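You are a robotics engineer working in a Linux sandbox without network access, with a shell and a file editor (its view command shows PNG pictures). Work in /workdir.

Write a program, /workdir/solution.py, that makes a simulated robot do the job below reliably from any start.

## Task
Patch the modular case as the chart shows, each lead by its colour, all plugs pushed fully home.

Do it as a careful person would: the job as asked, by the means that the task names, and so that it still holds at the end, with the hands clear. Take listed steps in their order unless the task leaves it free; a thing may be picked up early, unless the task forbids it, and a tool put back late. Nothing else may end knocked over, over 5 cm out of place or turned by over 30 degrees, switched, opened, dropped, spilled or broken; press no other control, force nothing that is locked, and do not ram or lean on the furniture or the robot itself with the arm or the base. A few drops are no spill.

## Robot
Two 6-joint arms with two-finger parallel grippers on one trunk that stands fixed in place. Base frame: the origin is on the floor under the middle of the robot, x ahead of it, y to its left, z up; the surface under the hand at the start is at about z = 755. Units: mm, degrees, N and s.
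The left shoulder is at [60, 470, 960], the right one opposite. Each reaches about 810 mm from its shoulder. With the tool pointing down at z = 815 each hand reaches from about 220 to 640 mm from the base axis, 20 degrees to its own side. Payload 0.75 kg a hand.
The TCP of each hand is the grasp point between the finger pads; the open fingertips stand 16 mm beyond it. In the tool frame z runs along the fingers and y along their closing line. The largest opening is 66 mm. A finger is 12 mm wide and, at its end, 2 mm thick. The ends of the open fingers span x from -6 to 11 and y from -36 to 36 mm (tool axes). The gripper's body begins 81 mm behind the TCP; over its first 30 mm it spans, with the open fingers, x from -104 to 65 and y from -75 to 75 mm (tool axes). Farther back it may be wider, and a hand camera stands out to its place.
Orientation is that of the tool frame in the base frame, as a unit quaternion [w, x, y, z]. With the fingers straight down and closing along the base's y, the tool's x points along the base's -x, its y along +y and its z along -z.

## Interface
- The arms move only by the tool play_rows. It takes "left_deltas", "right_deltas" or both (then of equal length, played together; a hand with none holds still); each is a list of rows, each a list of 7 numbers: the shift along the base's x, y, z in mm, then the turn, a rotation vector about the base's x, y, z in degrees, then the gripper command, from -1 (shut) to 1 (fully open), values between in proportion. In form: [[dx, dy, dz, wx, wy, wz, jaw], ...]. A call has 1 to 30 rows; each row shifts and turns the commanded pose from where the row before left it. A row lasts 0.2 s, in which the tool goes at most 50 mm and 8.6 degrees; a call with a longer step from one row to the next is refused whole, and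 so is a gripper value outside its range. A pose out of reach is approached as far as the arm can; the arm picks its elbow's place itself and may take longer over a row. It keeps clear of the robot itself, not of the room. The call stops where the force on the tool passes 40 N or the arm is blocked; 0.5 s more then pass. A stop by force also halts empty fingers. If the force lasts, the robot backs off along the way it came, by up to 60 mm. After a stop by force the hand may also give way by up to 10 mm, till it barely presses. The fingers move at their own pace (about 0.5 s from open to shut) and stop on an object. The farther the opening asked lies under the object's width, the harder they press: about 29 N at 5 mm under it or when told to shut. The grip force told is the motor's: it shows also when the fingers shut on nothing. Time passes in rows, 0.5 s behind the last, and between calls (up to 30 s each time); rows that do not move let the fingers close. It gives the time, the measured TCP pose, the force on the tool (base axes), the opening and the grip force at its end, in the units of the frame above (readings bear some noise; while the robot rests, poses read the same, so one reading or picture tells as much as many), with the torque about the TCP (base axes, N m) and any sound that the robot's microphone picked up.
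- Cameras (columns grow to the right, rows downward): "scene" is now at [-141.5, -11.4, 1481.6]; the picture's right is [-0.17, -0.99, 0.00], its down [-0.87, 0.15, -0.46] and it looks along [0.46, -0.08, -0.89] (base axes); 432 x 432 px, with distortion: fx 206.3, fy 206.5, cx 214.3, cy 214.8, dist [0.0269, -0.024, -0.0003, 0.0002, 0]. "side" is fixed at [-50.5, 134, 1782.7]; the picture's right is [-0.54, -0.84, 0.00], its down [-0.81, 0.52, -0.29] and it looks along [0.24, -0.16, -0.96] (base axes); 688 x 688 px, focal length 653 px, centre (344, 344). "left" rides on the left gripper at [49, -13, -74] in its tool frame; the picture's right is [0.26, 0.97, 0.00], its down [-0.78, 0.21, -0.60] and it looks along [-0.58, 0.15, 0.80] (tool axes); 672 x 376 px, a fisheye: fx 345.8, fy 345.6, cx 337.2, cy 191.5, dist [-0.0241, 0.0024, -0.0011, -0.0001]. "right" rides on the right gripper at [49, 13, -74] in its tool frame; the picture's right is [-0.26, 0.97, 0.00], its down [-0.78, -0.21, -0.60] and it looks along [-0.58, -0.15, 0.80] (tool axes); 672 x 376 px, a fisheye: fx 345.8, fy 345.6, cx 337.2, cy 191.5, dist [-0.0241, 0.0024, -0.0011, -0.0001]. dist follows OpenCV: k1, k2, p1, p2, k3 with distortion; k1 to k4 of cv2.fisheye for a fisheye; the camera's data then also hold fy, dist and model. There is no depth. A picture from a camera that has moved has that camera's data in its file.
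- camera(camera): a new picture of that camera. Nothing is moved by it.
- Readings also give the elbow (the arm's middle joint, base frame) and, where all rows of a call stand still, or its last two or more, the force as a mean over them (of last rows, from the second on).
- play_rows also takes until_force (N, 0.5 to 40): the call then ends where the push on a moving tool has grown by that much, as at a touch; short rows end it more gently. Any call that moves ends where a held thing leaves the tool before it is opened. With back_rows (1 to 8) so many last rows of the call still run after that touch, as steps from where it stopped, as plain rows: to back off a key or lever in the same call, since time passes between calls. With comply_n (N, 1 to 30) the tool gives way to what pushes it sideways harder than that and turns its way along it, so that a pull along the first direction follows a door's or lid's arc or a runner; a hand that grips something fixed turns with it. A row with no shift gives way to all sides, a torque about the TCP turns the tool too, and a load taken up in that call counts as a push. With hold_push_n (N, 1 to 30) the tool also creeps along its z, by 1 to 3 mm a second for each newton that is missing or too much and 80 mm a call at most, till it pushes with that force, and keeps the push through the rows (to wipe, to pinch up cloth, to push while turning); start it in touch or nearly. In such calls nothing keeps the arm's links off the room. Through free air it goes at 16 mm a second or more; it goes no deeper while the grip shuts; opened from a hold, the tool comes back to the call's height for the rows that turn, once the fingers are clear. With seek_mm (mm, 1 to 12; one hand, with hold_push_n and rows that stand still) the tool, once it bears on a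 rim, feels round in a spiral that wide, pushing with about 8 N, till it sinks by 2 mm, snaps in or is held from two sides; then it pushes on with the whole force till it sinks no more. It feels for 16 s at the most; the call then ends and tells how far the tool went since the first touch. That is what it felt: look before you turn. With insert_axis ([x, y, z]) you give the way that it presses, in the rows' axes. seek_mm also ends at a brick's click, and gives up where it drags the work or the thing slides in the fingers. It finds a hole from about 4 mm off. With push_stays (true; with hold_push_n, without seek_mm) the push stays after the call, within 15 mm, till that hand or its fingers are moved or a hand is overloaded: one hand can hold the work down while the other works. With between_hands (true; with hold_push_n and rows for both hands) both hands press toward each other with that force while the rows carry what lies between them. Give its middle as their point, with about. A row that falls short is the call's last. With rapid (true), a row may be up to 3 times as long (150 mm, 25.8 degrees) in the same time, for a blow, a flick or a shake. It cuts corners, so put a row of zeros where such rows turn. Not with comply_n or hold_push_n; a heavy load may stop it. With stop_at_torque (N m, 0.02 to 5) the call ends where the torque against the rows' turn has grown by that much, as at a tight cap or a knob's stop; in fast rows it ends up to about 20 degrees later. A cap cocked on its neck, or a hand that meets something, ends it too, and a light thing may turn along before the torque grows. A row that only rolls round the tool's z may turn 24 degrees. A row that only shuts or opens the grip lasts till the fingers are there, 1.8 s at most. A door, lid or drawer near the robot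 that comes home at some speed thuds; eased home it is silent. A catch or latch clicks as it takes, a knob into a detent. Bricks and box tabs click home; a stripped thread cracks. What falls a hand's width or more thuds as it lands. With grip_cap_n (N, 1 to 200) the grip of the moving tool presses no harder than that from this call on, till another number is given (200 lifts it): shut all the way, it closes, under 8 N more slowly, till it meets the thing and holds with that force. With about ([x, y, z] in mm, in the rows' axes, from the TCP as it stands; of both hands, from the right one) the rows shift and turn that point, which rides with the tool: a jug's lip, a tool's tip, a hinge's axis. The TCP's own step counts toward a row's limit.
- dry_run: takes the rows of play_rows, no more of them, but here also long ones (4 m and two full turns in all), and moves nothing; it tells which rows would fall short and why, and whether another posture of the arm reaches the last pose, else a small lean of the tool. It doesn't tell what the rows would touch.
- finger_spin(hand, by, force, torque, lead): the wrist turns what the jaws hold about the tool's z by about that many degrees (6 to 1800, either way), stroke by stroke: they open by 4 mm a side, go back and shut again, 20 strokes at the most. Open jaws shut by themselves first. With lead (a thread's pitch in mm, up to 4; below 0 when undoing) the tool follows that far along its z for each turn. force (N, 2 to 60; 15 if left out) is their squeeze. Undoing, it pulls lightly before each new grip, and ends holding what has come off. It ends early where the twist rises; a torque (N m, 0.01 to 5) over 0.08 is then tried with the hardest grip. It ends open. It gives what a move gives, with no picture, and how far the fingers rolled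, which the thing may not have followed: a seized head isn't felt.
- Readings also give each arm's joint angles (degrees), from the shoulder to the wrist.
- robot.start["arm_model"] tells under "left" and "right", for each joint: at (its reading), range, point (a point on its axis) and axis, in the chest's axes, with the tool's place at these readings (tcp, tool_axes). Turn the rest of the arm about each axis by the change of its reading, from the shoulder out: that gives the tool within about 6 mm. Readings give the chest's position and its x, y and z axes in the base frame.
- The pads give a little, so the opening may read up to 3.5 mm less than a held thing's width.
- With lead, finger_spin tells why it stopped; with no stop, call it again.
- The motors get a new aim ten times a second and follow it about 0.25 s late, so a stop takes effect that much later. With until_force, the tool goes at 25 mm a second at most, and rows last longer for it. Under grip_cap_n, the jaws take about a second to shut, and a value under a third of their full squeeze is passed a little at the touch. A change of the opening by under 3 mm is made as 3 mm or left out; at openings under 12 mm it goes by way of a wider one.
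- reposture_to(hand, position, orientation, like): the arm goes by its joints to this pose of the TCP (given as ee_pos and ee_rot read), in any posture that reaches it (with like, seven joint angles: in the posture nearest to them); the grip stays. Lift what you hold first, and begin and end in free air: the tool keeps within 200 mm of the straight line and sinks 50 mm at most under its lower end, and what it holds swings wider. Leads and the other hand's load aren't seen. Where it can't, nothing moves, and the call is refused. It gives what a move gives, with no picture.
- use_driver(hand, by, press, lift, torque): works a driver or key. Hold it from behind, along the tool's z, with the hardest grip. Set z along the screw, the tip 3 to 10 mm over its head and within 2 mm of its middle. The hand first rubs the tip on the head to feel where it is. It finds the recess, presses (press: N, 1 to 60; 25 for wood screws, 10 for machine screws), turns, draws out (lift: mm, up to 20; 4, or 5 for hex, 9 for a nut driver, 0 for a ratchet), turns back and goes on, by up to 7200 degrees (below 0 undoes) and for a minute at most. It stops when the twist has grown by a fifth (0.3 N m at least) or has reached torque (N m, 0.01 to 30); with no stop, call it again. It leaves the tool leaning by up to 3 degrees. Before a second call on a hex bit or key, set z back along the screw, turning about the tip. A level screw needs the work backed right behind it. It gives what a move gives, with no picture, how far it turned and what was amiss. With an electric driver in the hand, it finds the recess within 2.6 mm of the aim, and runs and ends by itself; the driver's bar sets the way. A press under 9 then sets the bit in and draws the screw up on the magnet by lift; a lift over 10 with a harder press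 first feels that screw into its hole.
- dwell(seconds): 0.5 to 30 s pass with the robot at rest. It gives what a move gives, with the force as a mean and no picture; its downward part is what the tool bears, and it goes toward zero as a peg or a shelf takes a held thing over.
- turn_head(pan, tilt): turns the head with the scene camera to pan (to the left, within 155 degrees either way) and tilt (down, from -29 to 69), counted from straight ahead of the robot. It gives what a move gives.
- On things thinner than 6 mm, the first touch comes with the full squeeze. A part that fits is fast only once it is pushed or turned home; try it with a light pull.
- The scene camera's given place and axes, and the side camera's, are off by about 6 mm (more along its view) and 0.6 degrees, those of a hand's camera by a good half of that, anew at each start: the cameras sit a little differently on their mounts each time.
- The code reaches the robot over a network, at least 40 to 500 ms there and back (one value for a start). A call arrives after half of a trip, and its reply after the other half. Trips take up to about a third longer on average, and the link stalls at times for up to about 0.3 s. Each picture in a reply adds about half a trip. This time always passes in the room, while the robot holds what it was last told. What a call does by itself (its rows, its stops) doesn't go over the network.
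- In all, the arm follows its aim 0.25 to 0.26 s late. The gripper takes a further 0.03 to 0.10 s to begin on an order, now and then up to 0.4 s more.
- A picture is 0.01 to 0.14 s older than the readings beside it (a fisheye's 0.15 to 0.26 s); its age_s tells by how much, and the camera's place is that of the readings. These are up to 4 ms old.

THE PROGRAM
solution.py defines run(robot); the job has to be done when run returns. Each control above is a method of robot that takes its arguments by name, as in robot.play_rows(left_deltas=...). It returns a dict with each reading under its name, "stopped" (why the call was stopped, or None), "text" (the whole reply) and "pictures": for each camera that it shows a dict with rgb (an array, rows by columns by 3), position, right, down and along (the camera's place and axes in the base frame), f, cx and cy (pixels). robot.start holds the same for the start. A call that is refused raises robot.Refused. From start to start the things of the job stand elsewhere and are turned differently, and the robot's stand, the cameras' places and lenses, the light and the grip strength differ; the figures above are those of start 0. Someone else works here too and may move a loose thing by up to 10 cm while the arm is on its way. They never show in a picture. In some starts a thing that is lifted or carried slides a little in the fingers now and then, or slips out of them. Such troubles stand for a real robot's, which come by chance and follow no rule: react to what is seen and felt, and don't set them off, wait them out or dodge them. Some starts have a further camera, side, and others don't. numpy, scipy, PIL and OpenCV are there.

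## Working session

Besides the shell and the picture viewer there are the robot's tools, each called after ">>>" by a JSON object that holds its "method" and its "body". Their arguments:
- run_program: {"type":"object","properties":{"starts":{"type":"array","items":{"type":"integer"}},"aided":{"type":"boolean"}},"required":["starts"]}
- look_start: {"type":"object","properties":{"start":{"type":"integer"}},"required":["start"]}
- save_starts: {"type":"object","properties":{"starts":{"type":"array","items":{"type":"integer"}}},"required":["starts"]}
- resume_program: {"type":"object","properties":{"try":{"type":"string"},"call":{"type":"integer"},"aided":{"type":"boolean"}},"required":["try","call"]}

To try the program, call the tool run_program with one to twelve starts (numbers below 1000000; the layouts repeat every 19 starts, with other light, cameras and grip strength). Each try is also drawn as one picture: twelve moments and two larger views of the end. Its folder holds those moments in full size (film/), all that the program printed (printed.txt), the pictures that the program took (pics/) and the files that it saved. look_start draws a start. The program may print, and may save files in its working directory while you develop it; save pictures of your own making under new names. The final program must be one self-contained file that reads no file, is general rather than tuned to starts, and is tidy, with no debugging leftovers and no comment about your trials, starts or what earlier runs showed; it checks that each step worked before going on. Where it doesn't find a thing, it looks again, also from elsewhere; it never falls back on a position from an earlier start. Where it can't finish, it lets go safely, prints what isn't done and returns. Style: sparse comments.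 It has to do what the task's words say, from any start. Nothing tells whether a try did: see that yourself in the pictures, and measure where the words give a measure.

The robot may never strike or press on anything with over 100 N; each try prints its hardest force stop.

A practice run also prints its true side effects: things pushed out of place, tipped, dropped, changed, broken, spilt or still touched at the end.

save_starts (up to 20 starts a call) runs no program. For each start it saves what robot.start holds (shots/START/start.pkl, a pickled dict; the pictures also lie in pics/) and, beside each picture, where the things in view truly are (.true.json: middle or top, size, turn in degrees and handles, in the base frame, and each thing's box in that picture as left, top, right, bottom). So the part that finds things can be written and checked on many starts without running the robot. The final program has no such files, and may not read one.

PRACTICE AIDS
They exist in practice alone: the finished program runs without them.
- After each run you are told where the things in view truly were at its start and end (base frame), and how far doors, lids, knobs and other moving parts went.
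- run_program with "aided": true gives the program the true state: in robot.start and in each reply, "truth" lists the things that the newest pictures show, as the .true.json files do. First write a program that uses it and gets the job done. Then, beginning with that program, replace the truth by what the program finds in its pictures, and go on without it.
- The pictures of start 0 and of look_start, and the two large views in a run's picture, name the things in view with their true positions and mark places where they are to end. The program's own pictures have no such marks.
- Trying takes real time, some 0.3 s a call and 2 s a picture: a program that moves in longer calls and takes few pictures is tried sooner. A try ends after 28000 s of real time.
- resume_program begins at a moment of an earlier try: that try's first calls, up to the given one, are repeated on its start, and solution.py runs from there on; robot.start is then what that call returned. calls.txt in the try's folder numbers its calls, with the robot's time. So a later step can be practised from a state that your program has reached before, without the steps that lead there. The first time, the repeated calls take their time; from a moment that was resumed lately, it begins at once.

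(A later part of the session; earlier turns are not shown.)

```bash
cd /workdir && cat src/c_arm.py
```

```text
JOINTS = [0, 1, 3, 4, 5, 6]
DOWN = np.diag([-1.0, 1.0, -1.0])
FULL_OPENING = 66.0
STICTION = np.array([0.15, 1.05, 0.32, 0.12, 0.18, 0.15])  # degrees
STIFFNESS = np.array([27.0, 46.0, 69.0, 12.0, 33.0, 6.0])  # N mm / square degree


def facing(azimuth, tilt=0.0, lean=0.0):
    """Tool axes with the fingers tilted toward an azimuth and the camera trailing."""
    return turn([0, 0, azimuth]) @ turn([lean, 0, 0]) @ turn([0, -tilt, 0]) @ DOWN


def bearing(v):
    return float(np.degrees(np.arctan2(v[1], v[0])))


def wrapped(degrees):
    return (degrees + 180) % 360 - 180


class Chain:
    def __init__(self, start, side):
        model = start["arm_model"][side]
        chest = pose(np.array(start["chest axes"]).T, start["chest position"])
        self.rest = np.array(model["at"])[JOINTS]
        self.limits = np.array(model["range"])[JOINTS]
        self.points = apply(chest, np.array(model["point"])[JOINTS])
        self.axes = unit(np.array(model["axis"])[JOINTS] @ chest[:3, :3].T)
        self.tool = chest @ pose(np.array(model["tool_axes"]).T, model["tcp"])
        self.shoulder = self.points[1]

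    def forward(self, q, jacobian=False):
        R, t, points, axes = np.eye(3), np.zeros(3), [], []
        for r, point, axis in zip(turn(self.axes * (q - self.rest)[:, None]), self.points, self.axes):
            points.append(R @ point + t)
            axes.append(R @ axis)
            t = t + R @ (point - r @ point)
            R = R @ r
        T = np.eye(4)
        T[:3, :3], T[:3, 3] = R @ self.tool[:3, :3], R @ self.tool[:3, 3] + t
        if not jacobian:
            return T
        axes = np.array(axes)
        return T, np.vstack([np.radians(np.cross(axes, T[:3, 3] - points).T), axes.T])

    def inverse(self, T, q):
        q, weight = np.array(q, float), np.repeat([1.0, 3.0], 3)
        for _ in range(30):
            now, J = self.forward(q, True)
            error, J = gap(T, now) * weight, J * weight[:, None]
            if np.abs(error).max() < 0.02:
                break
            step = np.linalg.solve(J.T @ J + 0.02 * np.eye(6), J.T @ error)
            q += step * min(1, 25 / np.abs(step).max())
        return q

    def stretch(self, T):
        """Distance from the shoulder to the wrist when the tool is at T."""
        return norm(apply(T, [0, 0, -200]) - self.shoulder)

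    def posture(self, T):
        """Joint angles for T with the elbow up and the wrist bent down; None if there are none."""
        if self.stretch(T) > 594:
            return None
        spin = self.axes[0, 2]
        out = bearing(apply(T, [0, 0, -200]) - self.shoulder)
        roll = wrapped(out - bearing(T[:3, 1]) + 90)
        q = np.array([spin * out, 5, 110, 0, 70, spin * roll])
        q = wrapped(self.inverse(T, q))
        if q[4] < 0:
            q = wrapped(self.inverse(T, q * [1, 1, 1, 1, -1, 1] + [0, 0, 0, 180, 0, 180]))
        within = np.all(q > self.limits[:, 0] + 4) and np.all(q < self.limits[:, 1] - 4)
        return q if within and np.abs(gap(T, self.forward(q))).max() < 0.5 else None


class Arm:
    """q: joint readings; bias: what the cameras showed them to be off by; aim: the commanded angles."""

    load = np.zeros(6)

    def __init__(self, start, side):
        self.side, self.sign = side, 1 if side == "left" else -1
        self.chain = Chain(start, side)
        self.bias = np.zeros(6)
        self.opening = FULL_OPENING
        self.read(start)
        self.aim = self.q.copy()
        self.heading = np.zeros(6)
        self.lens = View(start["pictures"][side])
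        self.lens.arm, self.lens.width = self, FULL_OPENING
        self.mount = inv(self.reading) @ self.lens.T

    def read(self, reply):
        w, x, y, z = reply[self.side + "_ee_rot"]
        self.reading = pose(Rotation.from_quat([x, y, z, w]).as_matrix(), reply[self.side + "_ee_pos"])
        self.q = self.chain.inverse(self.reading, np.array(reply[self.side + "_joint angles"])[JOINTS])
        self.force = np.array(reply[self.side + "_ft_force"])
        self.width = reply[self.side + "_gripper_width"]

    @property
    def T(self):
        return self.chain.forward(self.q + self.bias)

    def route(self, goal):
        """The poses on the way to the goal, by fraction: a straight line, turning the way the joints allow."""
        start, q = self.T, self.q + self.bias
        whole = gap(goal, start)
        end = self.chain.posture(goal) if norm(whole[3:]) > 60 else None
        if end is None:
            return lambda s: nudged(start, whole * s)
        return lambda s: pose(self.chain.forward(q + (end - q) * s)[:3, :3], start[:3, 3] + whole[:3] * s)

    def aims(self, poses, push=0.0):
        """Commands that lead through the poses, with each joint led ahead by its stiction and its share of a push down."""
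        at, aim, aims = self.q, self.aim - self.load, []
        q = self.q + self.bias
        for T in poses:
            q = self.chain.inverse(T, q)
            step = q - self.bias - at
            moves = np.abs(step) > 0.04
            self.heading = np.where(moves, np.sign(step), self.heading)
            at = at + step * moves
            aim = np.where(moves, at + STICTION * self.heading, aim)
            aims.append(aim)
        before, self.load = self.load, -push * self.chain.forward(q, True)[1][2] / STIFFNESS
        return list(aims + np.linspace(before, self.load, len(aims) + 1)[1:])

    def rows(self, aims):
        poses = [self.chain.forward(q) for q in [self.aim] + aims]
        return [np.r_[gap(b, a), self.opening / 33 - 1] for a, b in zip(poses, poses[1:])]


class Rig:
    def __init__(self, robot):
        self.robot = robot
        self.left, self.right = (Arm(robot.start, side) for side in SIDES)
        self.arms = (self.left, self.right)
        self.reply = robot.start
        self.resting, self.heard = False, ""

    def other(self, arm):
        return self.right if arm is self.left else self.left

    def _take(self, reply):
        self.reply = reply
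        for arm in self.arms:
            arm.read(reply)

    def play(self, aims, **options):
        """Plays joint commands; False if the robot fell short or stopped at a touch that was asked for."""
        rows = {arm: np.array(arm.rows(aims[arm])) for arm in aims}
        size = np.max([np.maximum(np.linalg.norm(r[:, :3], axis=1) / 49, np.linalg.norm(r[:, 3:6], axis=1) / 8.5)
                       for r in rows.values()], 0)
        parts = np.maximum(np.ceil(size), 1).astype(int)
        for arm, r in rows.items():
            r[:, :6] /= parts[:, None]
            rows[arm] = np.repeat(r, parts, 0).tolist()
        self.resting = False
        for first in range(0, parts.sum(), 30):
            self._take(self.robot.play_rows(**{arm.side + "_deltas": r[first:first + 30] for arm, r in rows.items()},
                                            **options))
            self.heard += "".join(line for line in self.reply["text"].splitlines() if line.startswith("heard"))
            stopped = self.reply["stopped"]
            if stopped or "out of reach" in self.reply["text"]:
                for arm in aims:
                    arm.aim, arm.load = arm.q.copy(), np.zeros(6)
                if stopped and ("until_force" not in options or "left the tool" in self.reply["text"]):
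                    raise Setback(f"the robot stopped: {stopped}")
                return False
        for arm in aims:
            arm.aim = aims[arm][-1]
        return True

    def follow(self, paths, free=True, push=0.0, **options):
        """Leads hands through poses; in free air, what they then miss by is taken as the offset of the commands."""
        before = {arm: arm.q for arm in paths}
        done = self.play({arm: arm.aims(poses, push) for arm, poses in paths.items()}, **options)
        for arm in paths if done and free else ():
            way = np.abs(arm.q - before[arm])
            due = np.where(way > 0.4, arm.q + STICTION * arm.heading, np.clip(arm.aim, arm.q - STICTION, arm.q + STICTION))
            arm.aim = arm.aim + (due - arm.aim) * np.interp(way.max(), [1, 4], [0.6, 1])
        return done

    def move(self, goals, speed=30.0, spin=7.0, eased=False, **options):
        """Moves hands to poses at so many mm and degrees a row."""
        routes = {arm: arm.route(goal) for arm, goal in goals.items()}
        rows = 1.0
        for route in routes.values():
            steps = np.array([gap(route(s + 0.125), route(s)) for s in np.arange(0, 1, 0.125)])
            rows = max(rows, 8 * np.linalg.norm(steps[:, :3], axis=1).max() / speed,
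                       8 * np.linalg.norm(steps[:, 3:], axis=1).max() / spin)
        share = np.linspace(0, 1, int(np.ceil(rows * (1.5 if eased else 1))) + 1)[1:]
        if eased:
            share = (1 - np.cos(np.pi * share)) / 2
        return self.follow({arm: [route(s) for s in share] for arm, route in routes.items()}, **options)

    def shift(self, arm, by, **options):
        return self.move({arm: shifted(arm.T, by)}, **options)

    def settle(self, arm, goal, within=1.0, tries=3, **options):
        """Moves, and corrects until the readings are at the goal."""
        for _ in range(tries):
            if not self.move({arm: goal}, **options):
                return False
            if norm(gap(goal, arm.T)[:3]) < within:
                break
        return True

    def jaws(self, arm, opening):
        arm.opening = opening
        self.play({arm: [arm.aim] * 3})

    def wait(self, seconds):
        self._take(self.robot.dwell(seconds=seconds))
        self.resting = True

    def picture(self, camera):
        if not self.resting:
            self.wait(0.5)
        return View(self.robot.camera(camera=camera)["pictures"][camera])

    def look(self, arm):
        view = self.picture(arm.side)
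        view.T = view.expected = arm.T @ arm.mount
        view.arm, view.q, view.width = arm, arm.q, arm.width
        return view


class Calibration:
    """A Kalman filter for the case's frame, the arms' joint offsets and their cameras' mounts."""

    CASE = [10, 10, 3, 0.05, 0.05, 1.5]
    ARM = [1, 0.7, 0.8, 2.5, 1.7, 3, 2.5, 2.5, 2.5, 0.3, 0.3, 0.3]
    NOISE = np.diag(np.repeat([0.4, 0.1], 3) ** 2)

    def __init__(self, panel, arms):
        self.panel, self.arms = panel, arms
        self.case, self.mounts = panel.T, [arm.mount for arm in arms]
        self.x = np.zeros(30)
        self.P = np.diag(np.r_[self.CASE, self.ARM, self.ARM] ** 2)

    def _camera(self, view, x):
        i = self.arms.index(view.arm)
        own = x[6 + 12 * i:18 + 12 * i]
        return view.arm.chain.forward(view.q + own[:6]) @ nudged(self.mounts[i], own[6:])

    def predict(self, view):
        view.T = view.expected = self._camera(view, self.x)

    def add(self, view):
        """Takes in a view that the panel has corrected; False if it contradicts the earlier ones."""
        seen, x = inv(self.panel.T) @ view.T, self.x
        for _ in range(3):
            miss, H = slopes(lambda x: gap(self._camera(view, x), nudged(self.case, x[:6]) @ seen), x)
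            surprise = H @ (x - self.x) - miss
            weight = np.linalg.inv(H @ self.P @ H.T + view.spread + self.NOISE)
            gain = self.P @ H.T @ weight
            x = self.x + gain @ surprise
        if surprise @ weight @ surprise > 60:
            return False
        self.x, self.P = x, self.P - gain @ H @ self.P
        self.panel.T = nudged(self.case, x[:6])
        for arm, mount, own in zip(self.arms, self.mounts, x[6:].reshape(2, 12)):
            arm.bias, arm.mount = own[:6], nudged(mount, own[6:])
        return True
```

```bash
cd /workdir && cat src/d_plug.py src/e_chart.py src/f_site.py
```

```text
# Tints of the lead colours against the panel's mean, as (hue in degrees, strength).
PALETTE = {"red": (26, 0.85), "orange": (62, 0.6), "yellow": (86, 0.75), "green": (158, 0.42),
           "blue": (-119, 0.62), "purple": (-40, 0.5), "white": (-100, 0.06)}
BODY_RADIUS, BODY_END, PIN_RADIUS, PIN_END = 7.0, 15.0, 3.0, 45.0
FOUND = 0.43
SHADE = 0.25  # how far a hand's shadow can shift a tint
FINGER = np.array([[x * w, y, z] for x in (-1, 1) for w, y, z in ((4.5, 0, 17), (4.5, 2, 17), (28, 9, -54), (28, 34, -54))])


def hue(colour):
    return np.array([np.cos(np.radians(PALETTE[colour][0])), np.sin(np.radians(PALETTE[colour][0]))])


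def colour_gap(tint, colour):
    strength = PALETTE[colour][1]
    return norm(tint - hue(colour) * np.clip(tint @ hue(colour), 0.7 * strength, 2.5 * strength))


def colour_named(tint):
    return min(PALETTE, key=lambda colour: colour_gap(tint, colour))


def finger_mask(view, sides=(-1, 1)):
    mask = np.zeros(view.rgb.shape[:2], np.uint8)
    for side in sides:
        corners = (FINGER + [0, view.width / 2, 0]) * [1, side, 1]
        edges = np.linspace(corners[:, None], corners[None], 8).reshape(-1, 3)
        cv2.fillConvexPoly(mask, cv2.convexHull(np.int32(view.project(edges, view.arm.mount))), 1)
    return cv2.dilate(mask, np.ones((5, 5), np.uint8))


def features(view):
    """Per pixel: log brightness, two tints, and whether the fingers leave it free."""
    rgb = cv2.GaussianBlur(view.rgb.astype(np.float32), (0, 0), 0.7)
    free = 1 - finger_mask(view)
    free[[0, -1]] = free[:, [0, -1]] = 0
    return np.dstack([0.7 * np.log(rgb.mean(2) + 20), tints(rgb) - view.arm.cast, free]).astype(np.float32)


class Sight:
    """A view prepared for fitting plugs: its edges by direction and, if a colour is given, where that stands out."""

    def __init__(self, view, colour=None, fingers=(-1, 1)):
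        rgb = view.rgb.astype(np.float32)
        image = np.dstack([np.log(rgb.mean(2) + 30), 0.8 * tints(rgb)]).astype(np.float32)
        y, x = np.mgrid[-5:6, -5:6]
        maps = []
        for a in np.arange(12) * np.pi / 12:
            across, along = x * np.cos(a) + y * np.sin(a), y * np.cos(a) - x * np.sin(a)
            kernel = across * np.exp(-(across / 0.9) ** 2 / 2 - (along / 2.2) ** 2 / 2)
            maps.append(np.linalg.norm(cv2.filter2D(image, -1, kernel / (kernel * across).sum()), axis=2))
        maps = np.minimum(maps / (2 * cv2.GaussianBlur(np.max(maps, 0), (0, 0), 2.5) + 0.016), 1)
        self.free = 1 - finger_mask(view, fingers)
        self.free[[0, -1]] = self.free[:, [0, -1]] = 0
        self.sharp = np.concatenate(np.where(self.free, maps, 0.27) * 255).astype(np.uint8)
        self.wide = cv2.blur(cv2.dilate(self.sharp, np.ones((3, 3), np.uint8)), (3, 3))
        self.view, self.colour = view, colour
        if colour:
            direction = [1, 0, 0] if colour == "white" else [0, *hue(colour)]
            self.response = np.dstack([features(view)[..., :3] @ direction, self.free]).astype(np.float32)

    def score(self, outline, centres, axes, tolerance=0.0):
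        """How well each of these plugs' outlines agrees with the picture, allowing for so many mm."""
        view, (points, tangents, weights), height = self.view, outline, len(self.free)
        centre, axis = centres.mean(0, keepdims=True), unit(axes.mean(0, keepdims=True))
        mean = view.project(placed(points, view.eye, centre, axis))[0]
        normals = unit(view.project(placed(points + 0.1 * tangents, view.eye, centre, axis))[0] - mean) @ [[0, 1], [-1, 0]]
        normals *= np.sign((normals * (mean - view.project(centre))).sum(1, keepdims=True))
        pixels = view.project(placed(points, view.eye, centres, axes))
        layer = np.round(np.arctan2(normals[:, 1], normals[:, 0]) * 12 / np.pi) % 12
        stacked = np.stack([pixels[..., 0], np.clip(pixels[..., 1], 0, height - 1) + layer * height], -1)
        score = view.sample(stacked, self.sharp if tolerance < 0.5 else self.wide) @ weights / 255
        if not self.colour:
            return score
        body = points[:, 0] <= BODY_END
        band_px = max(1.5, min(tolerance, 3.5) * view.f[0] / norm(centre - view.eye))
        inner, outer = (view.sample((pixels + k * band_px * normals)[:, body], self.response) for k in (-1, 1))
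        step, seen = inner[..., 0] - outer[..., 0], inner[..., 1] * outer[..., 1]
        return 0.65 * score + 0.35 * (seen * step / (np.abs(step) + 0.1) + (1 - seen) * 0.25).mean(1)

    def rate(self, plug):
        return float(self.score(plug.outline(self.view.eye), plug.centre[None], plug.axis[None])[0])


class Plug:
    """centre: the middle of the coloured body; axis: toward the pin's tip."""

    def __init__(self, centre, axis, score=0.0):
        self.centre, self.axis, self.score = np.array(centre, float), unit(axis), score

    @property
    def tip(self):
        return self.centre + PIN_END * self.axis

    def moved(self, T):
        return Plug(apply(T, self.centre), T[:3, :3] @ self.axis, self.score)

    def tint(self, view):
        uv = view.project(self.centre + np.arange(-8, 13, 2)[:, None] * self.axis)
        return np.median(tints(view.sample(uv[None])[0].astype(float)), 0) - view.arm.cast

    def outline(self, eye):
        """The edges that an eye sees, as points and tangents (along, toward the eye, across) with weights."""
        ahead = (eye - self.centre) @ self.axis
        arcs = [(-25, 2.7, (0, 40), 1), (-14.8, 6.5, (0, 20, 40, 60), 1), (15, 6.8, (7, 22, 37, 51, 66), 1.3)]
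        if ahead < -25:
            arcs += [(-15.2, 4.1, (17, 50), 1), (-14.8, 6.5, (110, 130), 1)]
        if ahead > 25:
            arcs += [(15, 3, (25,), 1), (15, 6.8, (110, 130), 1)]
        rows = [(t, r * np.cos(a), r * np.sin(a), 0, -np.sin(a), np.cos(a), weight)
                for t, r, angles, weight in arcs for a in np.radians(angles)]
        rows += [(t, 0, 6.24 + 0.14 * t, 1, 0, 0.14, 0.7) for t in (-24, -22, -20, -18)]
        rows += [(t, 0, 6.9, 1, 0, 0, 0.5) for t in range(-12, 13, 4)]
        rows += [(t, 0, PIN_RADIUS, 1, 0, 0, 0.6) for t in np.linspace(25, 41, 6)]
        middle = PIN_END - PIN_RADIUS
        end = unit([norm(np.cross(eye - self.centre, self.axis)), middle - ahead])
        rows += [(*([middle, 0] + out * end), across, *(-lean * end), 1, 2) for out, across, lean in ((2.9, 0.7, 0.2), (2.3, 2, 0.7))]
        rows = np.r_[rows, np.array(rows) * [1, 1, -1, 1, 1, -1, 1]]
        return rows[:, :3], rows[:, 3:6], rows[:, 6] / rows[:, 6].sum()


def placed(points, eye, centres, axes):
    """An outline's points for each of several plugs."""
    across = unit(np.cross(axes, eye - centres))
    return centres[:, None] + points @ np.stack([axes, np.cross(across, axes), across], 1)


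def fit_plug(sights, guess, spread, **effort):
    """The plug whose outline fits the sights best; spread: rows of one-sigma changes of centre and axis."""
    spread = np.array(spread, float)
    levers = np.hypot(np.linalg.norm(spread[:, :3], axis=1), 15 * np.linalg.norm(spread[:, 3:], axis=1))
    outlines = [guess.outline(sight.view.eye) for sight in sights]

    def rate(z, tolerance):
        centres, axes = guess.centre + z @ spread[:, :3], unit(guess.axis + z @ spread[:, 3:])
        return np.mean([sight.score(outline, centres, axes, tolerance) for sight, outline in zip(sights, outlines)], 0)

    score, z = search(rate, levers, **effort)
    return Plug(guess.centre + z @ spread[:, :3], guess.axis + z @ spread[:, 3:], score)


def lying_spread(plug, place, degrees):
    yaw = np.cross(UP, plug.axis) * np.radians(degrees)
    return [[place, 0, 0, 0, 0, 0], [0, place, 0, 0, 0, 0], [0, 0, 0.5, 0, 0, 0], [0, 0, 0, *yaw]]


def hanging_spread(plug, eye, across, depth, height, degrees):
    away = unit((plug.centre - eye) * [1, 1, 0])
    side, tip = np.cross(UP, away), np.radians(degrees)
    return [[*(side * across), 0, 0, 0], [*(unit(plug.centre - eye) * depth), 0, 0, 0], [0, 0, height, 0, 0, 0],
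            [0, 0, 0, *(side * tip)], [0, 0, 0, *(away * tip)]]


def plug_template(yaw, step):
    reach = int(30 / step)
    x, y = np.mgrid[-reach:reach + 1, -reach:reach + 1] * -step
    t, s = x * np.cos(yaw) + y * np.sin(yaw), np.abs(y * np.cos(yaw) - x * np.sin(yaw))
    shape = s < np.interp(t, [-30, -25, -15.1, -15, 15, 15.1], [2, 2.7, 4.3, 7, 7, 0])
    around = (s < 14) & (np.abs(t) < 24) & ~shape
    return (shape / shape.sum() - around / around.sum()).astype(np.float32)


def plug_guesses(sight, frame, reach, yaws, leeway):
    """Places in a frame's xy plane where the picture shows a plug-sized patch of the colour."""
    sheet, yaws = Sheet(frame, (-reach, reach), (-reach, reach), 1.5), np.radians(yaws)
    response, free = np.moveaxis(sheet.render(sight.view, sight.response)[0], 2, 0).copy()
    maps = np.array([cv2.filter2D(response, -1, plug_template(yaw, sheet.step)) for yaw in yaws])
    for r, c, _ in peaks(maps.max(0) * (free > 0.5), 0.04, 13, 12):
        yaw = yaws[maps[:, round(r), round(c)].argmax()]
        guess = Plug(sheet.world([r, c]), frame[:3, :2] @ [np.cos(yaw), np.sin(yaw)])
        tint = guess.tint(sight.view)
        if colour_gap(tint, sight.colour) <= colour_gap(tint, colour_named(tint)) + leeway:
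            yield guess


def lying_plugs(view, colour, level, centre, reach, leeway=0.0):
    """Plugs of a colour that lie on a level surface near a place, best first."""
    sight, plugs = Sight(view, colour), []
    frame = pose(np.eye(3), [*centre[:2], level + BODY_RADIUS])
    for guess in plug_guesses(sight, frame, reach, range(0, 360, 12), leeway):
        ways = [Plug(guess.centre, way * guess.axis) for way in (1, -1)]
        plugs.append(best_of(fit_plug([sight], p, lying_spread(p, 2.5, 7), first=800, size=100, seeds=2, rounds=7) for p in ways))
    plugs = sorted((p for p in plugs if p.score > FOUND), key=lambda p: -p.score)
    return [p for i, p in enumerate(plugs) if all(norm(p.centre - other.centre) > 12 for other in plugs[:i])]


def hanging_plug(view, colour, centre, reach):
    sight, toward = Sight(view, colour), unit((view.eye - centre) * [1, 1, 0])
    frame = pose(np.array([UP, np.cross(toward, UP), toward]).T, centre)
    guesses = itertools.islice(plug_guesses(sight, frame, reach, range(156, 205, 8), SHADE), 4)
    return best_of(fit_plug([sight], p, hanging_spread(p, view.eye, 2, 15, 3, 5), first=4000, size=150, seeds=3) for p in guesses)


def standing_plug(sight, jack, depth, play=1.0):
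    """The plug in a jack, looked for with its tip about so deep under the panel."""
    guess, tip = Plug(jack + UP * (PIN_END - depth), -UP), np.radians(play)
    spread = [[0, 0, 6, 0, 0, 0], [0.6, 0, 0, 0, 0, 0], [0, 0.6, 0, 0, 0, 0], [-20 * tip, 0, 0, tip, 0, 0], [0, -20 * tip, 0, 0, tip, 0]]
    return fit_plug([sight], guess, spread, first=2000, size=150, seeds=3)


def best_of(plugs):
    return max(plugs, key=lambda p: p.score, default=Plug(np.zeros(3), -UP))


def held_guess(slant, x=1.0, z=13.0):
    return Plug([x, 0, z], [np.sin(np.radians(slant)), 0, np.cos(np.radians(slant))])


def slant_of(plug):
    """The angle of a held plug from the fingers' direction, toward the camera."""
    return float(np.degrees(np.arctan2(plug.axis[0], plug.axis[2])))


def held_sight(view):
    """What a hand's camera sees between its fingers, in tool axes."""
    own = copy.copy(view)
    own.T = view.arm.mount
    return Sight(own, fingers=(-view.arm.sign,))


def held_plug(sights, guess, place=5.0, degrees=10.0):
    """The plug between the fingers, in tool axes."""
    guess = Plug(guess.centre * [1, 0, 1], guess.axis * [1, 0, 1])
    pitch = np.cross([0, 1, 0], guess.axis) * np.radians(degrees)
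    spread = [[place, 0, 0, 0, 0, 0], [0, 0, place, 0, 0, 0], [0, 0.5, 0, 0, 0, 0], [0, 0, 0, *pitch], [0, 0, 0, 0, 0.015, 0]]
    return fit_plug(sights, guess, spread, first=10000, size=200, seeds=4, rounds=10)


# The chart's frame: origin amid its two rows of dots, x up the sheet, y to the left, z toward the reader.
DOTS = {(row, col): np.array([47.0 * (row - 0.5), 47.5 * (3.5 - col), 0]) for row, col in JACKS}
DOT_RADIUS = 9.2
CHART_BEHIND_CASE = pose(turn([0, -68, 0]), [138, 0, 54])
CHART_HALF_WIDTH, CHART_TOP = 212.0, 180.0


def fit_chart(sights, case):
    guess = case @ CHART_BEHIND_CASE
    dots = np.array(list(DOTS.values()))
    sights = sorted(sights, key=lambda s: -s[0].sample(s[0].project(apply(guess, dots))[None], s[1])[..., 3].sum())
    sights = [s for arm in {s[0].arm for s in sights} for s in [s for s in sights if s[0].arm is arm][:3]]
    around = np.radians(np.arange(22.5, 360, 45))
    ring = np.stack([np.cos(around), np.sin(around), 0 * around], 1)
    spread = np.array([6, 12, 9, 2.3, 1.2, 0.9])

    def rate(z, tolerance):
        steps, band_mm = z * spread, np.clip(tolerance, 1.2, 5)
        rims = [(dots[:, None] + ring * (DOT_RADIUS + k * band_mm)).reshape(-1, 3) for k in (-1, 1)]
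        rims = [apply(guess, rim @ turn(steps[:, 3:]).transpose(0, 2, 1) + steps[:, None, :3]) for rim in rims]
        scores = []
        for view, image in sights:
            inner, outer = (view.sample(view.project(rim), image) for rim in rims)
            strong, seen = np.linalg.norm((inner - outer)[..., :3], axis=-1), inner[..., 3] * outer[..., 3]
            scores.append((seen * strong / (strong + 0.2)).sum(1) / (seen.sum(1) + 10))
        return np.mean(scores, 0)

    step = search(rate, spread * [1, 1, 0.5, 0.5, 0.3, 1], first=2500, size=120, seeds=2, rounds=10)[1] * spread
    return guess @ pose(turn(step[3:]), step[:3])


def read_chart(views, case):
    """The chart's frame, and the jacks whose dots bear each colour."""
    sights = [(view, features(view)) for view in views]
    chart = fit_chart(sights, case)

    def median_look(points):
        looks = np.concatenate([view.sample(view.project(apply(chart, points))[None], image)[0] for view, image in sights])
        looks = looks[looks[:, 3] > 0.99]
        return np.median(looks[:, :3], 0) if len(looks) >= len(points) else np.full(3, np.nan)

    disc = np.array([[x, y, 0] for x in range(-6, 7, 2) for y in range(-6, 7, 2) if np.hypot(x, y) < 7])
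    paper = {key: median_look(dot + np.array([[x, y, 0] for x in (0, 8, 14) for y in (-17, -14, 14, 17)]))
             for key, dot in DOTS.items()}
    cast = np.nanmean(list(paper.values()), 0)[1:]
    marked = {}
    for key, dot in DOTS.items():
        look = median_look(dot + disc)
        if np.isfinite(look + paper[key]).all():
            colour = colour_named(look[1:] - cast)
            if colour != "white" or look[0] > paper[key][0] - 0.25:
                marked.setdefault(colour, []).append(key)
    return chart, marked


DESK_HEIGHT = 755.0
PLATFORM_EDGE, PLATFORM_TOP, PLATFORM_UNDERSIDE = 177.0, 833.0, 773.0


def box_points(x, y, z, step=12):
    axes = [np.linspace(low, high, max(2, int((high - low) / step) + 1)) for low, high in (x, y, z)]
    points = np.stack(np.meshgrid(*axes), -1).reshape(-1, 3)
    return points[((points == points.min(0)) | (points == points.max(0))).any(1)]


def box_distance(points, x, y, z):
    low, high = np.array([x, y, z]).T
    over = np.maximum(low - points, points - high)
    return np.linalg.norm(np.maximum(over, 0), axis=1) + np.minimum(over.max(1), 0)


HAND_BODY = np.r_[box_points((-29, 21), (-75, 75), (-145, -81)), box_points((-104, -45), (-25, 25), (-150, -105)),
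                  box_points((-38, 38), (-38, 38), (-240, -145), 25)]
CAMERA_BODY = box_points((-15, 16), (-14, 14), (-14, 13))
FINGER_BODY = np.linspace(FINGER[[0, 1, 4, 5]], FINGER[[2, 3, 6, 7]], 9).reshape(-1, 3)


def hand_points(arm, T, opening):
    finger = FINGER_BODY + [0, opening / 2, 0]
    return apply(T, np.r_[finger, finger * [1, -1, 1], CAMERA_BODY + arm.mount[:3, 3], HAND_BODY])


class Site:
    """What stands around the hands: desk, platform, case, chart and the plugs already seated."""

    def __init__(self, panel):
        self.panel, self.chart = panel, panel.T @ CHART_BEHIND_CASE
        self.seated = {}

    @property
    def desk(self):
        return self.panel.T[2, 3] - CASE_HEIGHT

    def at(self, x, y, z):
        return apply(self.panel.T, [x, y, z])

    def local(self, point):
        return apply(inv(self.panel.T), point)

    def clearance(self, points, but=None):
        """Distance of the points from everything but the surface that they work on."""
        local = self.local(points)
        gaps = [box_distance(points, (-400, PLATFORM_EDGE), (-700, 700), (PLATFORM_UNDERSIDE, PLATFORM_TOP)),
                box_distance(local, (PANEL_X[0], PANEL_X[1] + 10), (-PANEL_Y, PANEL_Y), (-CASE_HEIGHT, 3)),
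                box_distance(apply(inv(self.chart), points), (-130, CHART_TOP), (-CHART_HALF_WIDTH, CHART_HALF_WIDTH), (-40, 0)),
                points[:, 2] - self.desk]
        gaps = [g[2 * len(FINGER_BODY):] for g in gaps] + [g[:2 * len(FINGER_BODY)] + 12 for g in gaps]
        for key in self.seated.keys() - {but}:
            off = local - JACKS[key]
            gaps.append(np.hypot(np.hypot(off[:, 0], off[:, 1]), np.maximum(off[:, 2] - 42, 0)) - BODY_RADIUS + 6)
        return min(g.min() for g in gaps)

    def merit(self, arm, T, opening, but=None):
        """How much room there is at a pose, for the hand and in the joints; below 0 if there is none."""
        q = arm.chain.posture(T)
        if q is None:
            return -100.0
        return min(self.clearance(hand_points(arm, T, opening), but), (590 - arm.chain.stretch(T)) * 0.6,
                   q[4] - 8, 165 - abs(q[5]), 20)
```

```bash
cd /workdir && cat src/g_job.py
```

```text
PICK_TILT, CARRY_SLANT = -25.0, 25.0
HANG_HEIGHT = 1165.0
HOME_DEPTH, PARKED_DEPTH = 29.0, 16.0
GOOD_GRIP = held_guess(CARRY_SLANT)
PAD = np.array([0.0, 0.0, 12.0])
HOLDING_WIDTH = 10.5
# Looks at the panel, as the left arm takes them: azimuth, tilt, offset from the middle, height.
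VANTAGES = ((0, -5, 0, 220), (0, -20, 80, 190), (0, 15, 60, 190), (-70, 28, 30, 160), (-80, 0, 0, 170),
            (-80, -20, 60, 180), (-45, -10, 60, 190), (45, -25, 80, 170), (90, -25, 90, 170))


def gripping(R, point):
    return pose(R, point - R @ PAD)


def upright(plug, azimuth):
    """Tool axes that point the held plug straight down."""
    R = facing(azimuth, slant_of(plug))
    return turn(np.degrees(np.cross(R @ plug.axis, -UP))) @ R


class Job:
    def __init__(self, robot):
        self.rig = Rig(robot)
        self.arms = self.rig.arms
        self.held, self.sights, self.loose = {}, {}, {}

    # Getting to know the place

    def withdraw(self, *arms):
        self.rig.move({arm: pose(facing(-arm.sign * 40, 10), [230, arm.sign * 330, 1050]) for arm in arms})

    def find_case(self):
        for head in (None, (0, 60), (25, 55), (-25, 55), (0, 45)):
            if head:
                self.rig.robot.turn_head(pan=head[0], tilt=head[1])
                self.rig.resting = False
            view = self.rig.picture("scene")
            score, T = find_case(view, DESK_HEIGHT + CASE_HEIGHT)
            if score > 0.68:
                return Panel(T, view)
        raise Setback("the case was not found")

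    def panel_vantage(self, arm, azimuth, tilt, y, height):
        """A pose close to the one described that the arm reaches and from which it sees enough jacks."""
        jacks, hidden = apply(self.panel.T, list(JACKS.values())), finger_mask(arm.lens)
        for lean, aside in itertools.product((0, 12, 24), range(y, y + 120, 20)):
            R = turn([-arm.sign * lean, 0, 0]) @ facing(arm.sign * azimuth, tilt)
            sight = R @ unit([-0.42, 0, 0.9])
            T = pose(R, self.site.at(5, arm.sign * aside, 0) + sight * height / sight[2] - R @ [49, 0, -74])
            T[2, 3] = max(T[2, 3], self.panel.T[2, 3] + 80)
            pixels = arm.lens.project(jacks, T @ arm.mount)
            seen = arm.lens.inside(pixels, 15) & (arm.lens.sample(pixels[None], hidden)[0] == 0)
            if seen.sum() >= 8 and self.site.merit(arm, T, FULL_OPENING) > 6:
                return T
        return None

    def calibrate(self, arm, views):
        """Shows the panel to the arm's camera from many postures; gives how many views were of use."""
        used, unused = 0, []
        for vantage in VANTAGES:
            T = self.panel_vantage(arm, *vantage)
            if T is None:
                continue
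            self.rig.move({arm: T})
            views.append(self.rig.look(arm))
            if self.panel.register(views[-1]) and self.calibration.add(views[-1]):
                used += 1
            else:
                unused.append(views[-1])
        self.learn_panel(views)
        for view in unused if used else ():
            self.calibration.predict(view)
            used += (self.panel.register(view) or self.panel.locate(view, 8) >= 10) and self.calibration.add(view)
        for view in views:
            self.calibration.predict(view)
        arm.cast = self.panel.cast([view for view in views if view.arm is arm])
        self.note("calibrated", arm.side, used, len(unused), len(views), arm.bias, np.sqrt(np.diag(self.calibration.P))[6 + 12 * self.arms.index(arm):][:6])
        return used

    def learn_panel(self, views):
        for view in views:
            self.calibration.predict(view)
        self.panel.learn([view for view in views if self.panel.register(view)][:9])

    def prepare(self):
        self.withdraw(*self.arms)
        self.panel = self.find_case()
        self.site, self.calibration = Site(self.panel), Calibration(self.panel, self.arms)
        views = []
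        for arm in sorted(self.arms, key=lambda arm: norm(arm.chain.shoulder - self.panel.T[:3, 3])):
            if self.calibrate(arm, views) < 4:
                raise Setback("the panel was not seen well enough")
            self.survey(arm, PALETTE)
            self.withdraw(arm)
        for view in views:
            self.calibration.predict(view)
        self.site.chart, marked = read_chart(views, self.panel.T)
        return marked

    # Picking a plug up

    def survey(self, arm, colours):
        """Notes the plugs that lie on the desk at the arm's end of the case."""
        self.rig.move({arm: pose(facing(arm.sign * 90, PICK_TILT), self.site.at(50, arm.sign * 310, 125))})
        view = self.rig.look(arm)
        for colour in colours:
            found = lying_plugs(view, colour, self.site.desk, self.site.at(45, arm.sign * 280, 0), 200)
            self.loose[colour] = self.loose.get(colour, []) + found

    def pick_pose(self, plug):
        return gripping(facing(bearing(plug.axis) + 180, PICK_TILT), plug.centre - 2 * plug.axis)

    def easiest(self, plugs, arms):
        """Of plugs of one colour, an end of the likeliest lead, and the arm to take it with."""
        best = max(plugs, key=lambda p: p.score - norm(p.centre - self.panel.T[:3, 3]) / 2000)
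        ends = [p for p in plugs if norm(p.centre - best.centre) < 200 and p.score > best.score - 0.1]
        merit, arm, plug = max(((self.site.merit(arm, self.pick_pose(p), 28) + p.score, arm, p) for p in ends for arm in arms),
                               key=lambda option: option[0])
        if merit < 1:
            raise Setback("the lead lies where no hand can take it")
        return arm, plug

    def fetch(self, colour):
        rig = self.rig
        for arm in self.arms:
            if not self.loose.get(colour):
                self.survey(arm, [colour])
                self.withdraw(arm)
        if not self.loose.get(colour):
            raise Setback("the lead was not found")
        arm, plug = self.easiest(self.loose.pop(colour), self.arms)
        level, arm.opening = plug.centre[2] - BODY_RADIUS, 28
        rig.move({arm: shifted(self.pick_pose(plug), UP * 130)})
        for height, reach in ((60, 40), (22, 15)):
            rig.settle(arm, shifted(self.pick_pose(plug), UP * height), within=4)
            view = rig.look(arm)
            found = [p for p in lying_plugs(view, colour, level, plug.centre, reach, SHADE) if norm(p.centre - plug.centre) < 15]
            if not found:
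                raise Setback("the plug is no longer where it was seen")
            plug = found[0]
        self.note("lying", arm, colour, plug)
        T = self.pick_pose(plug)
        for height in (9, 4, 1.5, 0):
            rig.move({arm: shifted(T, UP * height)}, speed=8)
            self.note("down", height, gap(arm.T, T), arm.force)
        self.grip(arm, plug)
        rig.shift(arm, UP * 45, speed=15)
        self.measure(arm)

    def grip(self, arm, plug):
        self.rig.jaws(arm, 0)
        if arm.width < HOLDING_WIDTH:
            raise Setback("the fingers missed the plug")
        self.held[arm], self.sights[arm] = plug.moved(inv(arm.T)), []

    def release(self, arm):
        self.held.pop(arm, None)
        self.rig.jaws(arm, 26)

    def measure(self, arm, place=3.0, degrees=6.0):
        """Finds how the plug sits in the fingers, by earlier pictures too unless it has slid; gives the view."""
        view = self.rig.look(arm)
        sight = held_sight(view)
        plug = held_plug([sight], self.held[arm], place, degrees)
        if plug.score < 0.55:
            plug = best_of([plug] + [held_plug([sight], held_guess(slant), 6, 12) for slant in (20, 50)])
        sights, alone = self.sights[arm][-2:] + [sight], plug
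        if len(sights) > 1:
            joint = held_plug(sights, self.held[arm], 1.5, 3)
            plug, sights = (joint, sights) if sight.rate(joint) > plug.score - 0.05 else (plug, [sight])
        self.note("held", arm, plug, alone, len(sights))
        if arm.width < HOLDING_WIDTH or plug.score < 0.36:
            raise Setback("the plug is not seen in the fingers")
        self.held[arm], self.sights[arm] = plug, sights
        return view

    def pivot(self, arm):
        """Swings the plug toward the fingers' direction by leaning its pin on the case's cheek."""
        rig, out, extra = self.rig, self.panel.T[:3, 1] * arm.sign, 4.0
        for _ in range(3):
            plug = self.held[arm]
            start = slant_of(plug)
            if start < CARRY_SLANT + 7:
                return
            hinge = plug.centre + plug.axis * ((PAD - plug.centre) @ plug.axis)
            length = norm(plug.tip - hinge) - PIN_RADIUS
            ball = self.site.at(45, arm.sign * (PANEL_Y + PIN_RADIUS), -24)

            def leaning(share, back):
                tilt = min(start - CARRY_SLANT, 15) * (1 - share)
                swing = np.radians(start + (CARRY_SLANT - start) * share - tilt)
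                R = facing(bearing(out), tilt)
                return pose(R, ball + (length * np.sin(swing) + back) * out + length * np.cos(swing) * UP - R @ hinge)

            rig.move({arm: shifted(leaning(0, 20), UP * 15)}, speed=20)
            rig.settle(arm, leaning(0, 5), within=2, speed=10)
            rig.follow({arm: [leaning(share, -extra) for share in np.linspace(0, 1, 10)]}, free=False)
            self.note("pivot", gap(arm.T, leaning(1, 0)), arm.force)
            rig.shift(arm, out * 25 + UP * 15, speed=12)
            self.held[arm], self.sights[arm] = Plug(hinge + GOOD_GRIP.axis * ((plug.centre - hinge) @ plug.axis), GOOD_GRIP.axis), []
            self.measure(arm, 4, 10)
            extra += np.clip(0.4 * (slant_of(self.held[arm]) - CARRY_SLANT), 0, 4)

    # Taking the hanging end

    def station(self, holder):
        return np.array([min(135, self.panel.T[0, 3] - 175), holder.sign * 50, HANG_HEIGHT])

    def hang(self, holder):
        """Lifts the lead by its one end and lets the other end hang before the free hand."""
        rig, s, station = self.rig, holder.sign, self.station(holder)
        taker = rig.other(holder)
        taker.opening = FULL_OPENING
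        goals = {taker: pose(facing(s * 80, 28), [station[0] - 10, -s * 130, 960])}
        if wrapped(bearing(-holder.T[:3, 0]) * s) > -20:
            over = holder.T[:2, 3] + [-20, s * 60]
            rig.move({holder: pose(facing(s * 90, 0), [*over, 900])}, speed=20)
            rig.move({holder: pose(facing(s * 60, 0), [*over, HANG_HEIGHT])}, speed=25, eased=True)
            rig.move(goals | {holder: pose(facing(-s * 20, 15), [station[0], s * 230, HANG_HEIGHT])}, eased=True)
            goals = {}
        else:
            rig.shift(holder, UP * (HANG_HEIGHT - holder.T[2, 3]), speed=15)
        rig.move({holder: pose(facing(-s * 80, slant_of(self.held[holder])), station)}, eased=True)
        if goals:
            rig.move(goals)

    def take_hanging(self, taker, colour):
        rig, holder = self.rig, self.rig.other(taker)
        centre = holder.T[:3, 3] - 55 * unit(holder.T[:3, 0] * [1, 1, 0]) - 262 * UP
        plug = None
        for _ in range(12):
            before, plug = plug, hanging_plug(rig.look(taker), colour, centre, 70)
            self.note("hanging", taker, colour, plug, plug.centre - centre)
            if before and min(plug.score, before.score) > FOUND and norm((plug.centre - before.centre) * [1, 0.2, 1]) < 1.5:
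                break
            rig.wait(0.9)
        else:
            raise Setback("the hanging plug was not seen at rest")
        azimuth = -taker.sign * 80
        side = -np.sign((plug.centre - centre) @ holder.T[:3, 1]) * np.sign(holder.T[:3, 1] @ turn(UP * azimuth)[:, 1])
        across, R = turn(UP * azimuth)[:, 1] * side, facing(azimuth, CARRY_SLANT + 2, 9 * side)

        def grasp(plug, back=0.0, aside=13.0):
            return shifted(gripping(R, plug.centre - 3 * plug.axis), -across * aside - unit(R[:, 2] * [1, 1, 0]) * back)

        sights = []
        for back, aside in ((70, 35), (45, -5)):
            rig.move({taker: grasp(plug, back, aside)}, speed=15)
            view = rig.look(taker)
            sights.append(Sight(view, colour))
            plug = fit_plug(sights, plug, hanging_spread(plug, view.eye, 4, 8, 3, 4), first=6000, size=200, seeds=3)
            plug = best_of([plug, fit_plug(sights[-1:], plug, hanging_spread(plug, view.eye, 3, 4, 2, 3), first=4000, size=200, seeds=3)])
            self.note("near", taker, colour, plug)
        rig.move({taker: grasp(plug, 25)}, speed=10)
        rig.settle(taker, grasp(plug), within=1.5, speed=6)
        view = rig.look(taker)
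        plug = fit_plug([Sight(view, colour)], plug, hanging_spread(plug, view.eye, 4, 4, 2, 3), first=6000, size=200, seeds=3)
        self.note("there", taker, colour, plug, plug.moved(inv(taker.T)).centre, side)
        self.grip(taker, plug)
        x = self.station(holder)[0] + 10
        rig.move({arm: pose(facing(-arm.sign * 70, 26), [x, arm.sign * 90, 960]) for arm in self.arms}, speed=15)
        self.measure(taker, 4, 8)
        self.measure(holder)

    # Plugging in

    def over_jack(self, plug, key, azimuth, height):
        """The tool's pose with the tip of the plug so high over a jack."""
        R = upright(plug, azimuth)
        return pose(R, self.panel.jack(key) + UP * height - R @ plug.tip)

    def approach(self, arm, key):
        """The merit of the best way for an arm to plug a jack, and its azimuth."""
        def merit(azimuth):
            room = self.site.merit(arm, self.over_jack(self.held.get(arm, GOOD_GRIP), key, azimuth, -HOME_DEPTH), 26, key)
            return room - abs(azimuth + arm.sign * 70) / 20 * np.clip(room / 10, 0, 1)
        return max((merit(azimuth), azimuth) for azimuth in -arm.sign * np.arange(10, 125, 10))

    def enter(self, arm, key, azimuth):
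        """Brings the pin's tip into a jack; gives how far the readings are off there."""
        rig, jack, drift = self.rig, self.panel.jack(key), np.zeros(3)

        def lower(height, **options):
            rig.move({arm: shifted(self.over_jack(self.held[arm], key, azimuth, height), -drift)}, **options)
            miss = apply(arm.T, self.held[arm].tip) + drift - jack
            self.note("lower", height, miss, arm.force, arm.heading)
            return miss

        for attempt in range(6):
            for height in (10,) if attempt else (25, 10):
                lower(height, speed=12)
                view = self.measure(arm, 2, 3)
                view.slack = (1.5, 0.3)
                count = self.panel.locate(view, 5)
                if count:
                    tip = apply(arm.T, self.held[arm].tip)
                    drift = apply(view.T @ inv(view.expected), tip) - tip
                self.note("drift", count, drift)
            for height in (6, 3, 2, 1.5, 1, 1):
                if norm(lower(height)[:2]) < 0.6 and height < 4:
                    break
            lower(-6, speed=3, free=False)
            self.measure(arm, 2, 3)
            depth = jack[2] - apply(arm.T, self.held[arm].tip)[2] - drift[2]
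            self.note("entered", depth)
            if depth > 3:
                return drift
        raise Setback("the pin did not go into its jack")

    def press(self, arm, key, azimuth, drift, home):
        """Pushes the held plug down its jack; to bring it home, harder and harder where it sticks, until it snaps."""
        rig, jack, force = self.rig, self.panel.jack(key), 2.0
        deepest, hardest = (HOME_DEPTH + 7, 32) if home else (PARKED_DEPTH - 1, 6)

        def depth():
            return jack[2] - drift[2] - apply(arm.T, self.held[arm].tip)[2]

        def aim_at(deep, push):
            T = shifted(self.over_jack(self.held[arm], key, azimuth, -deep), -drift)
            rig.follow({arm: [T] * 2}, free=False, push=push)
            self.note("push", round(deep), push, apply(arm.T, self.held[arm].tip) + drift - jack, arm.force, rig.heard)

        rig.heard = ""
        while force < hardest and depth() < deepest and "snap" not in rig.heard:
            before = depth()
            aim_at(before + 3, force)
            force += 3 * (depth() - before < 2)
        if home:
            aim_at(depth() + 1, min(force + 5, 28))
        aim_at(depth(), 0)

    def insert(self, arm, colour, key, home=True):
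        rig, jack = self.rig, self.panel.jack(key)
        merit, azimuth = self.approach(arm, key)
        self.note("insert", arm.side, colour, key, azimuth, merit, home)
        other, goals = rig.other(arm), {arm: self.over_jack(self.held[arm], key, azimuth, 100)}
        if other in self.held:
            goals[other] = pose(facing(-other.sign * 65, 26), [self.panel.T[0, 3] - 125, jack[1] + other.sign * 150, 915])
        rig.move(goals, speed=20)
        drift = self.enter(arm, key, azimuth)
        self.press(arm, key, azimuth, drift, home)
        self.measure(arm)
        self.release(arm)
        self.site.seated[key] = colour
        rig.shift(arm, -arm.T[:3, 2] * 45, speed=10)
        plug = standing_plug(Sight(rig.look(arm), colour), jack - drift, HOME_DEPTH if home else PARKED_DEPTH)
        self.note("standing", arm, colour, plug, plug.tip + drift - jack)
        rig.shift(arm, -arm.T[:3, 2] * 110, speed=20)
        self.withdraw(arm)

    def unplug(self, arm, colour, key, depth):
        rig, jack = self.rig, self.panel.jack(key)
        azimuth = self.approach(arm, key)[1]
        T, arm.opening = self.over_jack(GOOD_GRIP, key, azimuth, -depth), 28
        rig.move({arm: shifted(T, -T[:3, 2] * 150)})
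        rig.move({arm: shifted(T, -T[:3, 2] * 45)}, speed=15)
        plug = standing_plug(Sight(rig.look(arm), colour), jack, depth, 3)
        self.note("standing", arm, colour, plug, plug.tip - jack)
        if plug.score < FOUND - 0.05:
            del self.site.seated[key]
            raise Setback("the plug is not in its jack")
        T = shifted(T, plug.centre - apply(T, GOOD_GRIP.centre))
        for back in (10, 3, 0):
            rig.move({arm: shifted(T, -T[:3, 2] * back)}, speed=8)
        self.grip(arm, plug)
        del self.site.seated[key]
        rig.shift(arm, UP * (depth + 10), speed=5, free=False)
        rig.shift(arm, UP * 70, speed=15)
        self.measure(arm)

    # One lead

    def spare_jack(self, keys):
        """A free jack that both arms reach, in which one can leave a plug for the other."""
        def merit(key):
            far = max(norm(JACKS[key] - JACKS[other]) for other in keys)
            return min(*(self.approach(arm, key)[0] for arm in self.arms), 12) - far / 60
        return max((key for key in JACKS if key not in self.site.seated and key not in keys), key=merit)

    def advance(self, colour, keys):
        """Takes the next step for a lead, by where its two ends are."""
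        placed = [key for key, c in self.site.seated.items() if c == colour]
        todo = sorted((key for key in keys if key not in placed), key=lambda key: key[1])
        holders = [arm for arm in self.arms if arm in self.held]
        loose = 2 - len(holders) - len(placed)
        if loose == 2:
            self.fetch(colour)
        elif loose == 1 and holders:
            self.pivot(holders[0])
            self.hang(holders[0])
            self.take_hanging(self.rig.other(holders[0]), colour)
        elif not holders:
            key = min(placed, key=lambda key: key in keys)
            arm = max(self.arms, key=lambda arm: min(self.approach(arm, k)[0] for k in ([key] if loose else [key] + todo)))
            self.unplug(arm, colour, key, HOME_DEPTH if key in keys else PARKED_DEPTH)
        else:
            if len(holders) < len(todo):
                todo = [min(todo, key=lambda key: norm(JACKS[key] - JACKS[placed[0]]))]
            plans = sorted(((self.approach(arm, key)[0], arm, key) for arm, key in zip(holders, todo)), key=lambda plan: plan[0])
            merit, arm, key = plans[0]
            if merit < 2:
                self.insert(arm, colour, self.spare_jack(keys), home=False)
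            else:
                self.insert(arm, colour, key)

    def recover(self):
        """Gets the hands into free air and finds out what they still hold."""
        for arm in self.arms:
            if arm not in self.held or arm.width < HOLDING_WIDTH:
                self.release(arm)
            self.rig.shift(arm, UP * max(self.panel.T[2, 3] + 140 - arm.T[2, 3], 0), speed=12)
        for arm in self.arms:
            if arm not in self.held:
                self.withdraw(arm)

    def patch(self, colour, keys):
        setbacks = 0
        while any(self.site.seated.get(key) != colour for key in keys):
            self.note("state", colour, keys)
            try:
                self.advance(colour, keys)
            except Setback as setback:
                print(f"{colour} lead: {setback}")
                setbacks += 1
                if setbacks > 3:
                    raise
                self.recover()

    def work(self, marked):
        def turn_to_go(colour):
            return sum(row for row, _ in marked[colour]), norm(np.subtract(*(JACKS[key] for key in marked[colour])))
        for colour in sorted(marked, key=turn_to_go):
            self.patch(colour, marked[colour])
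```

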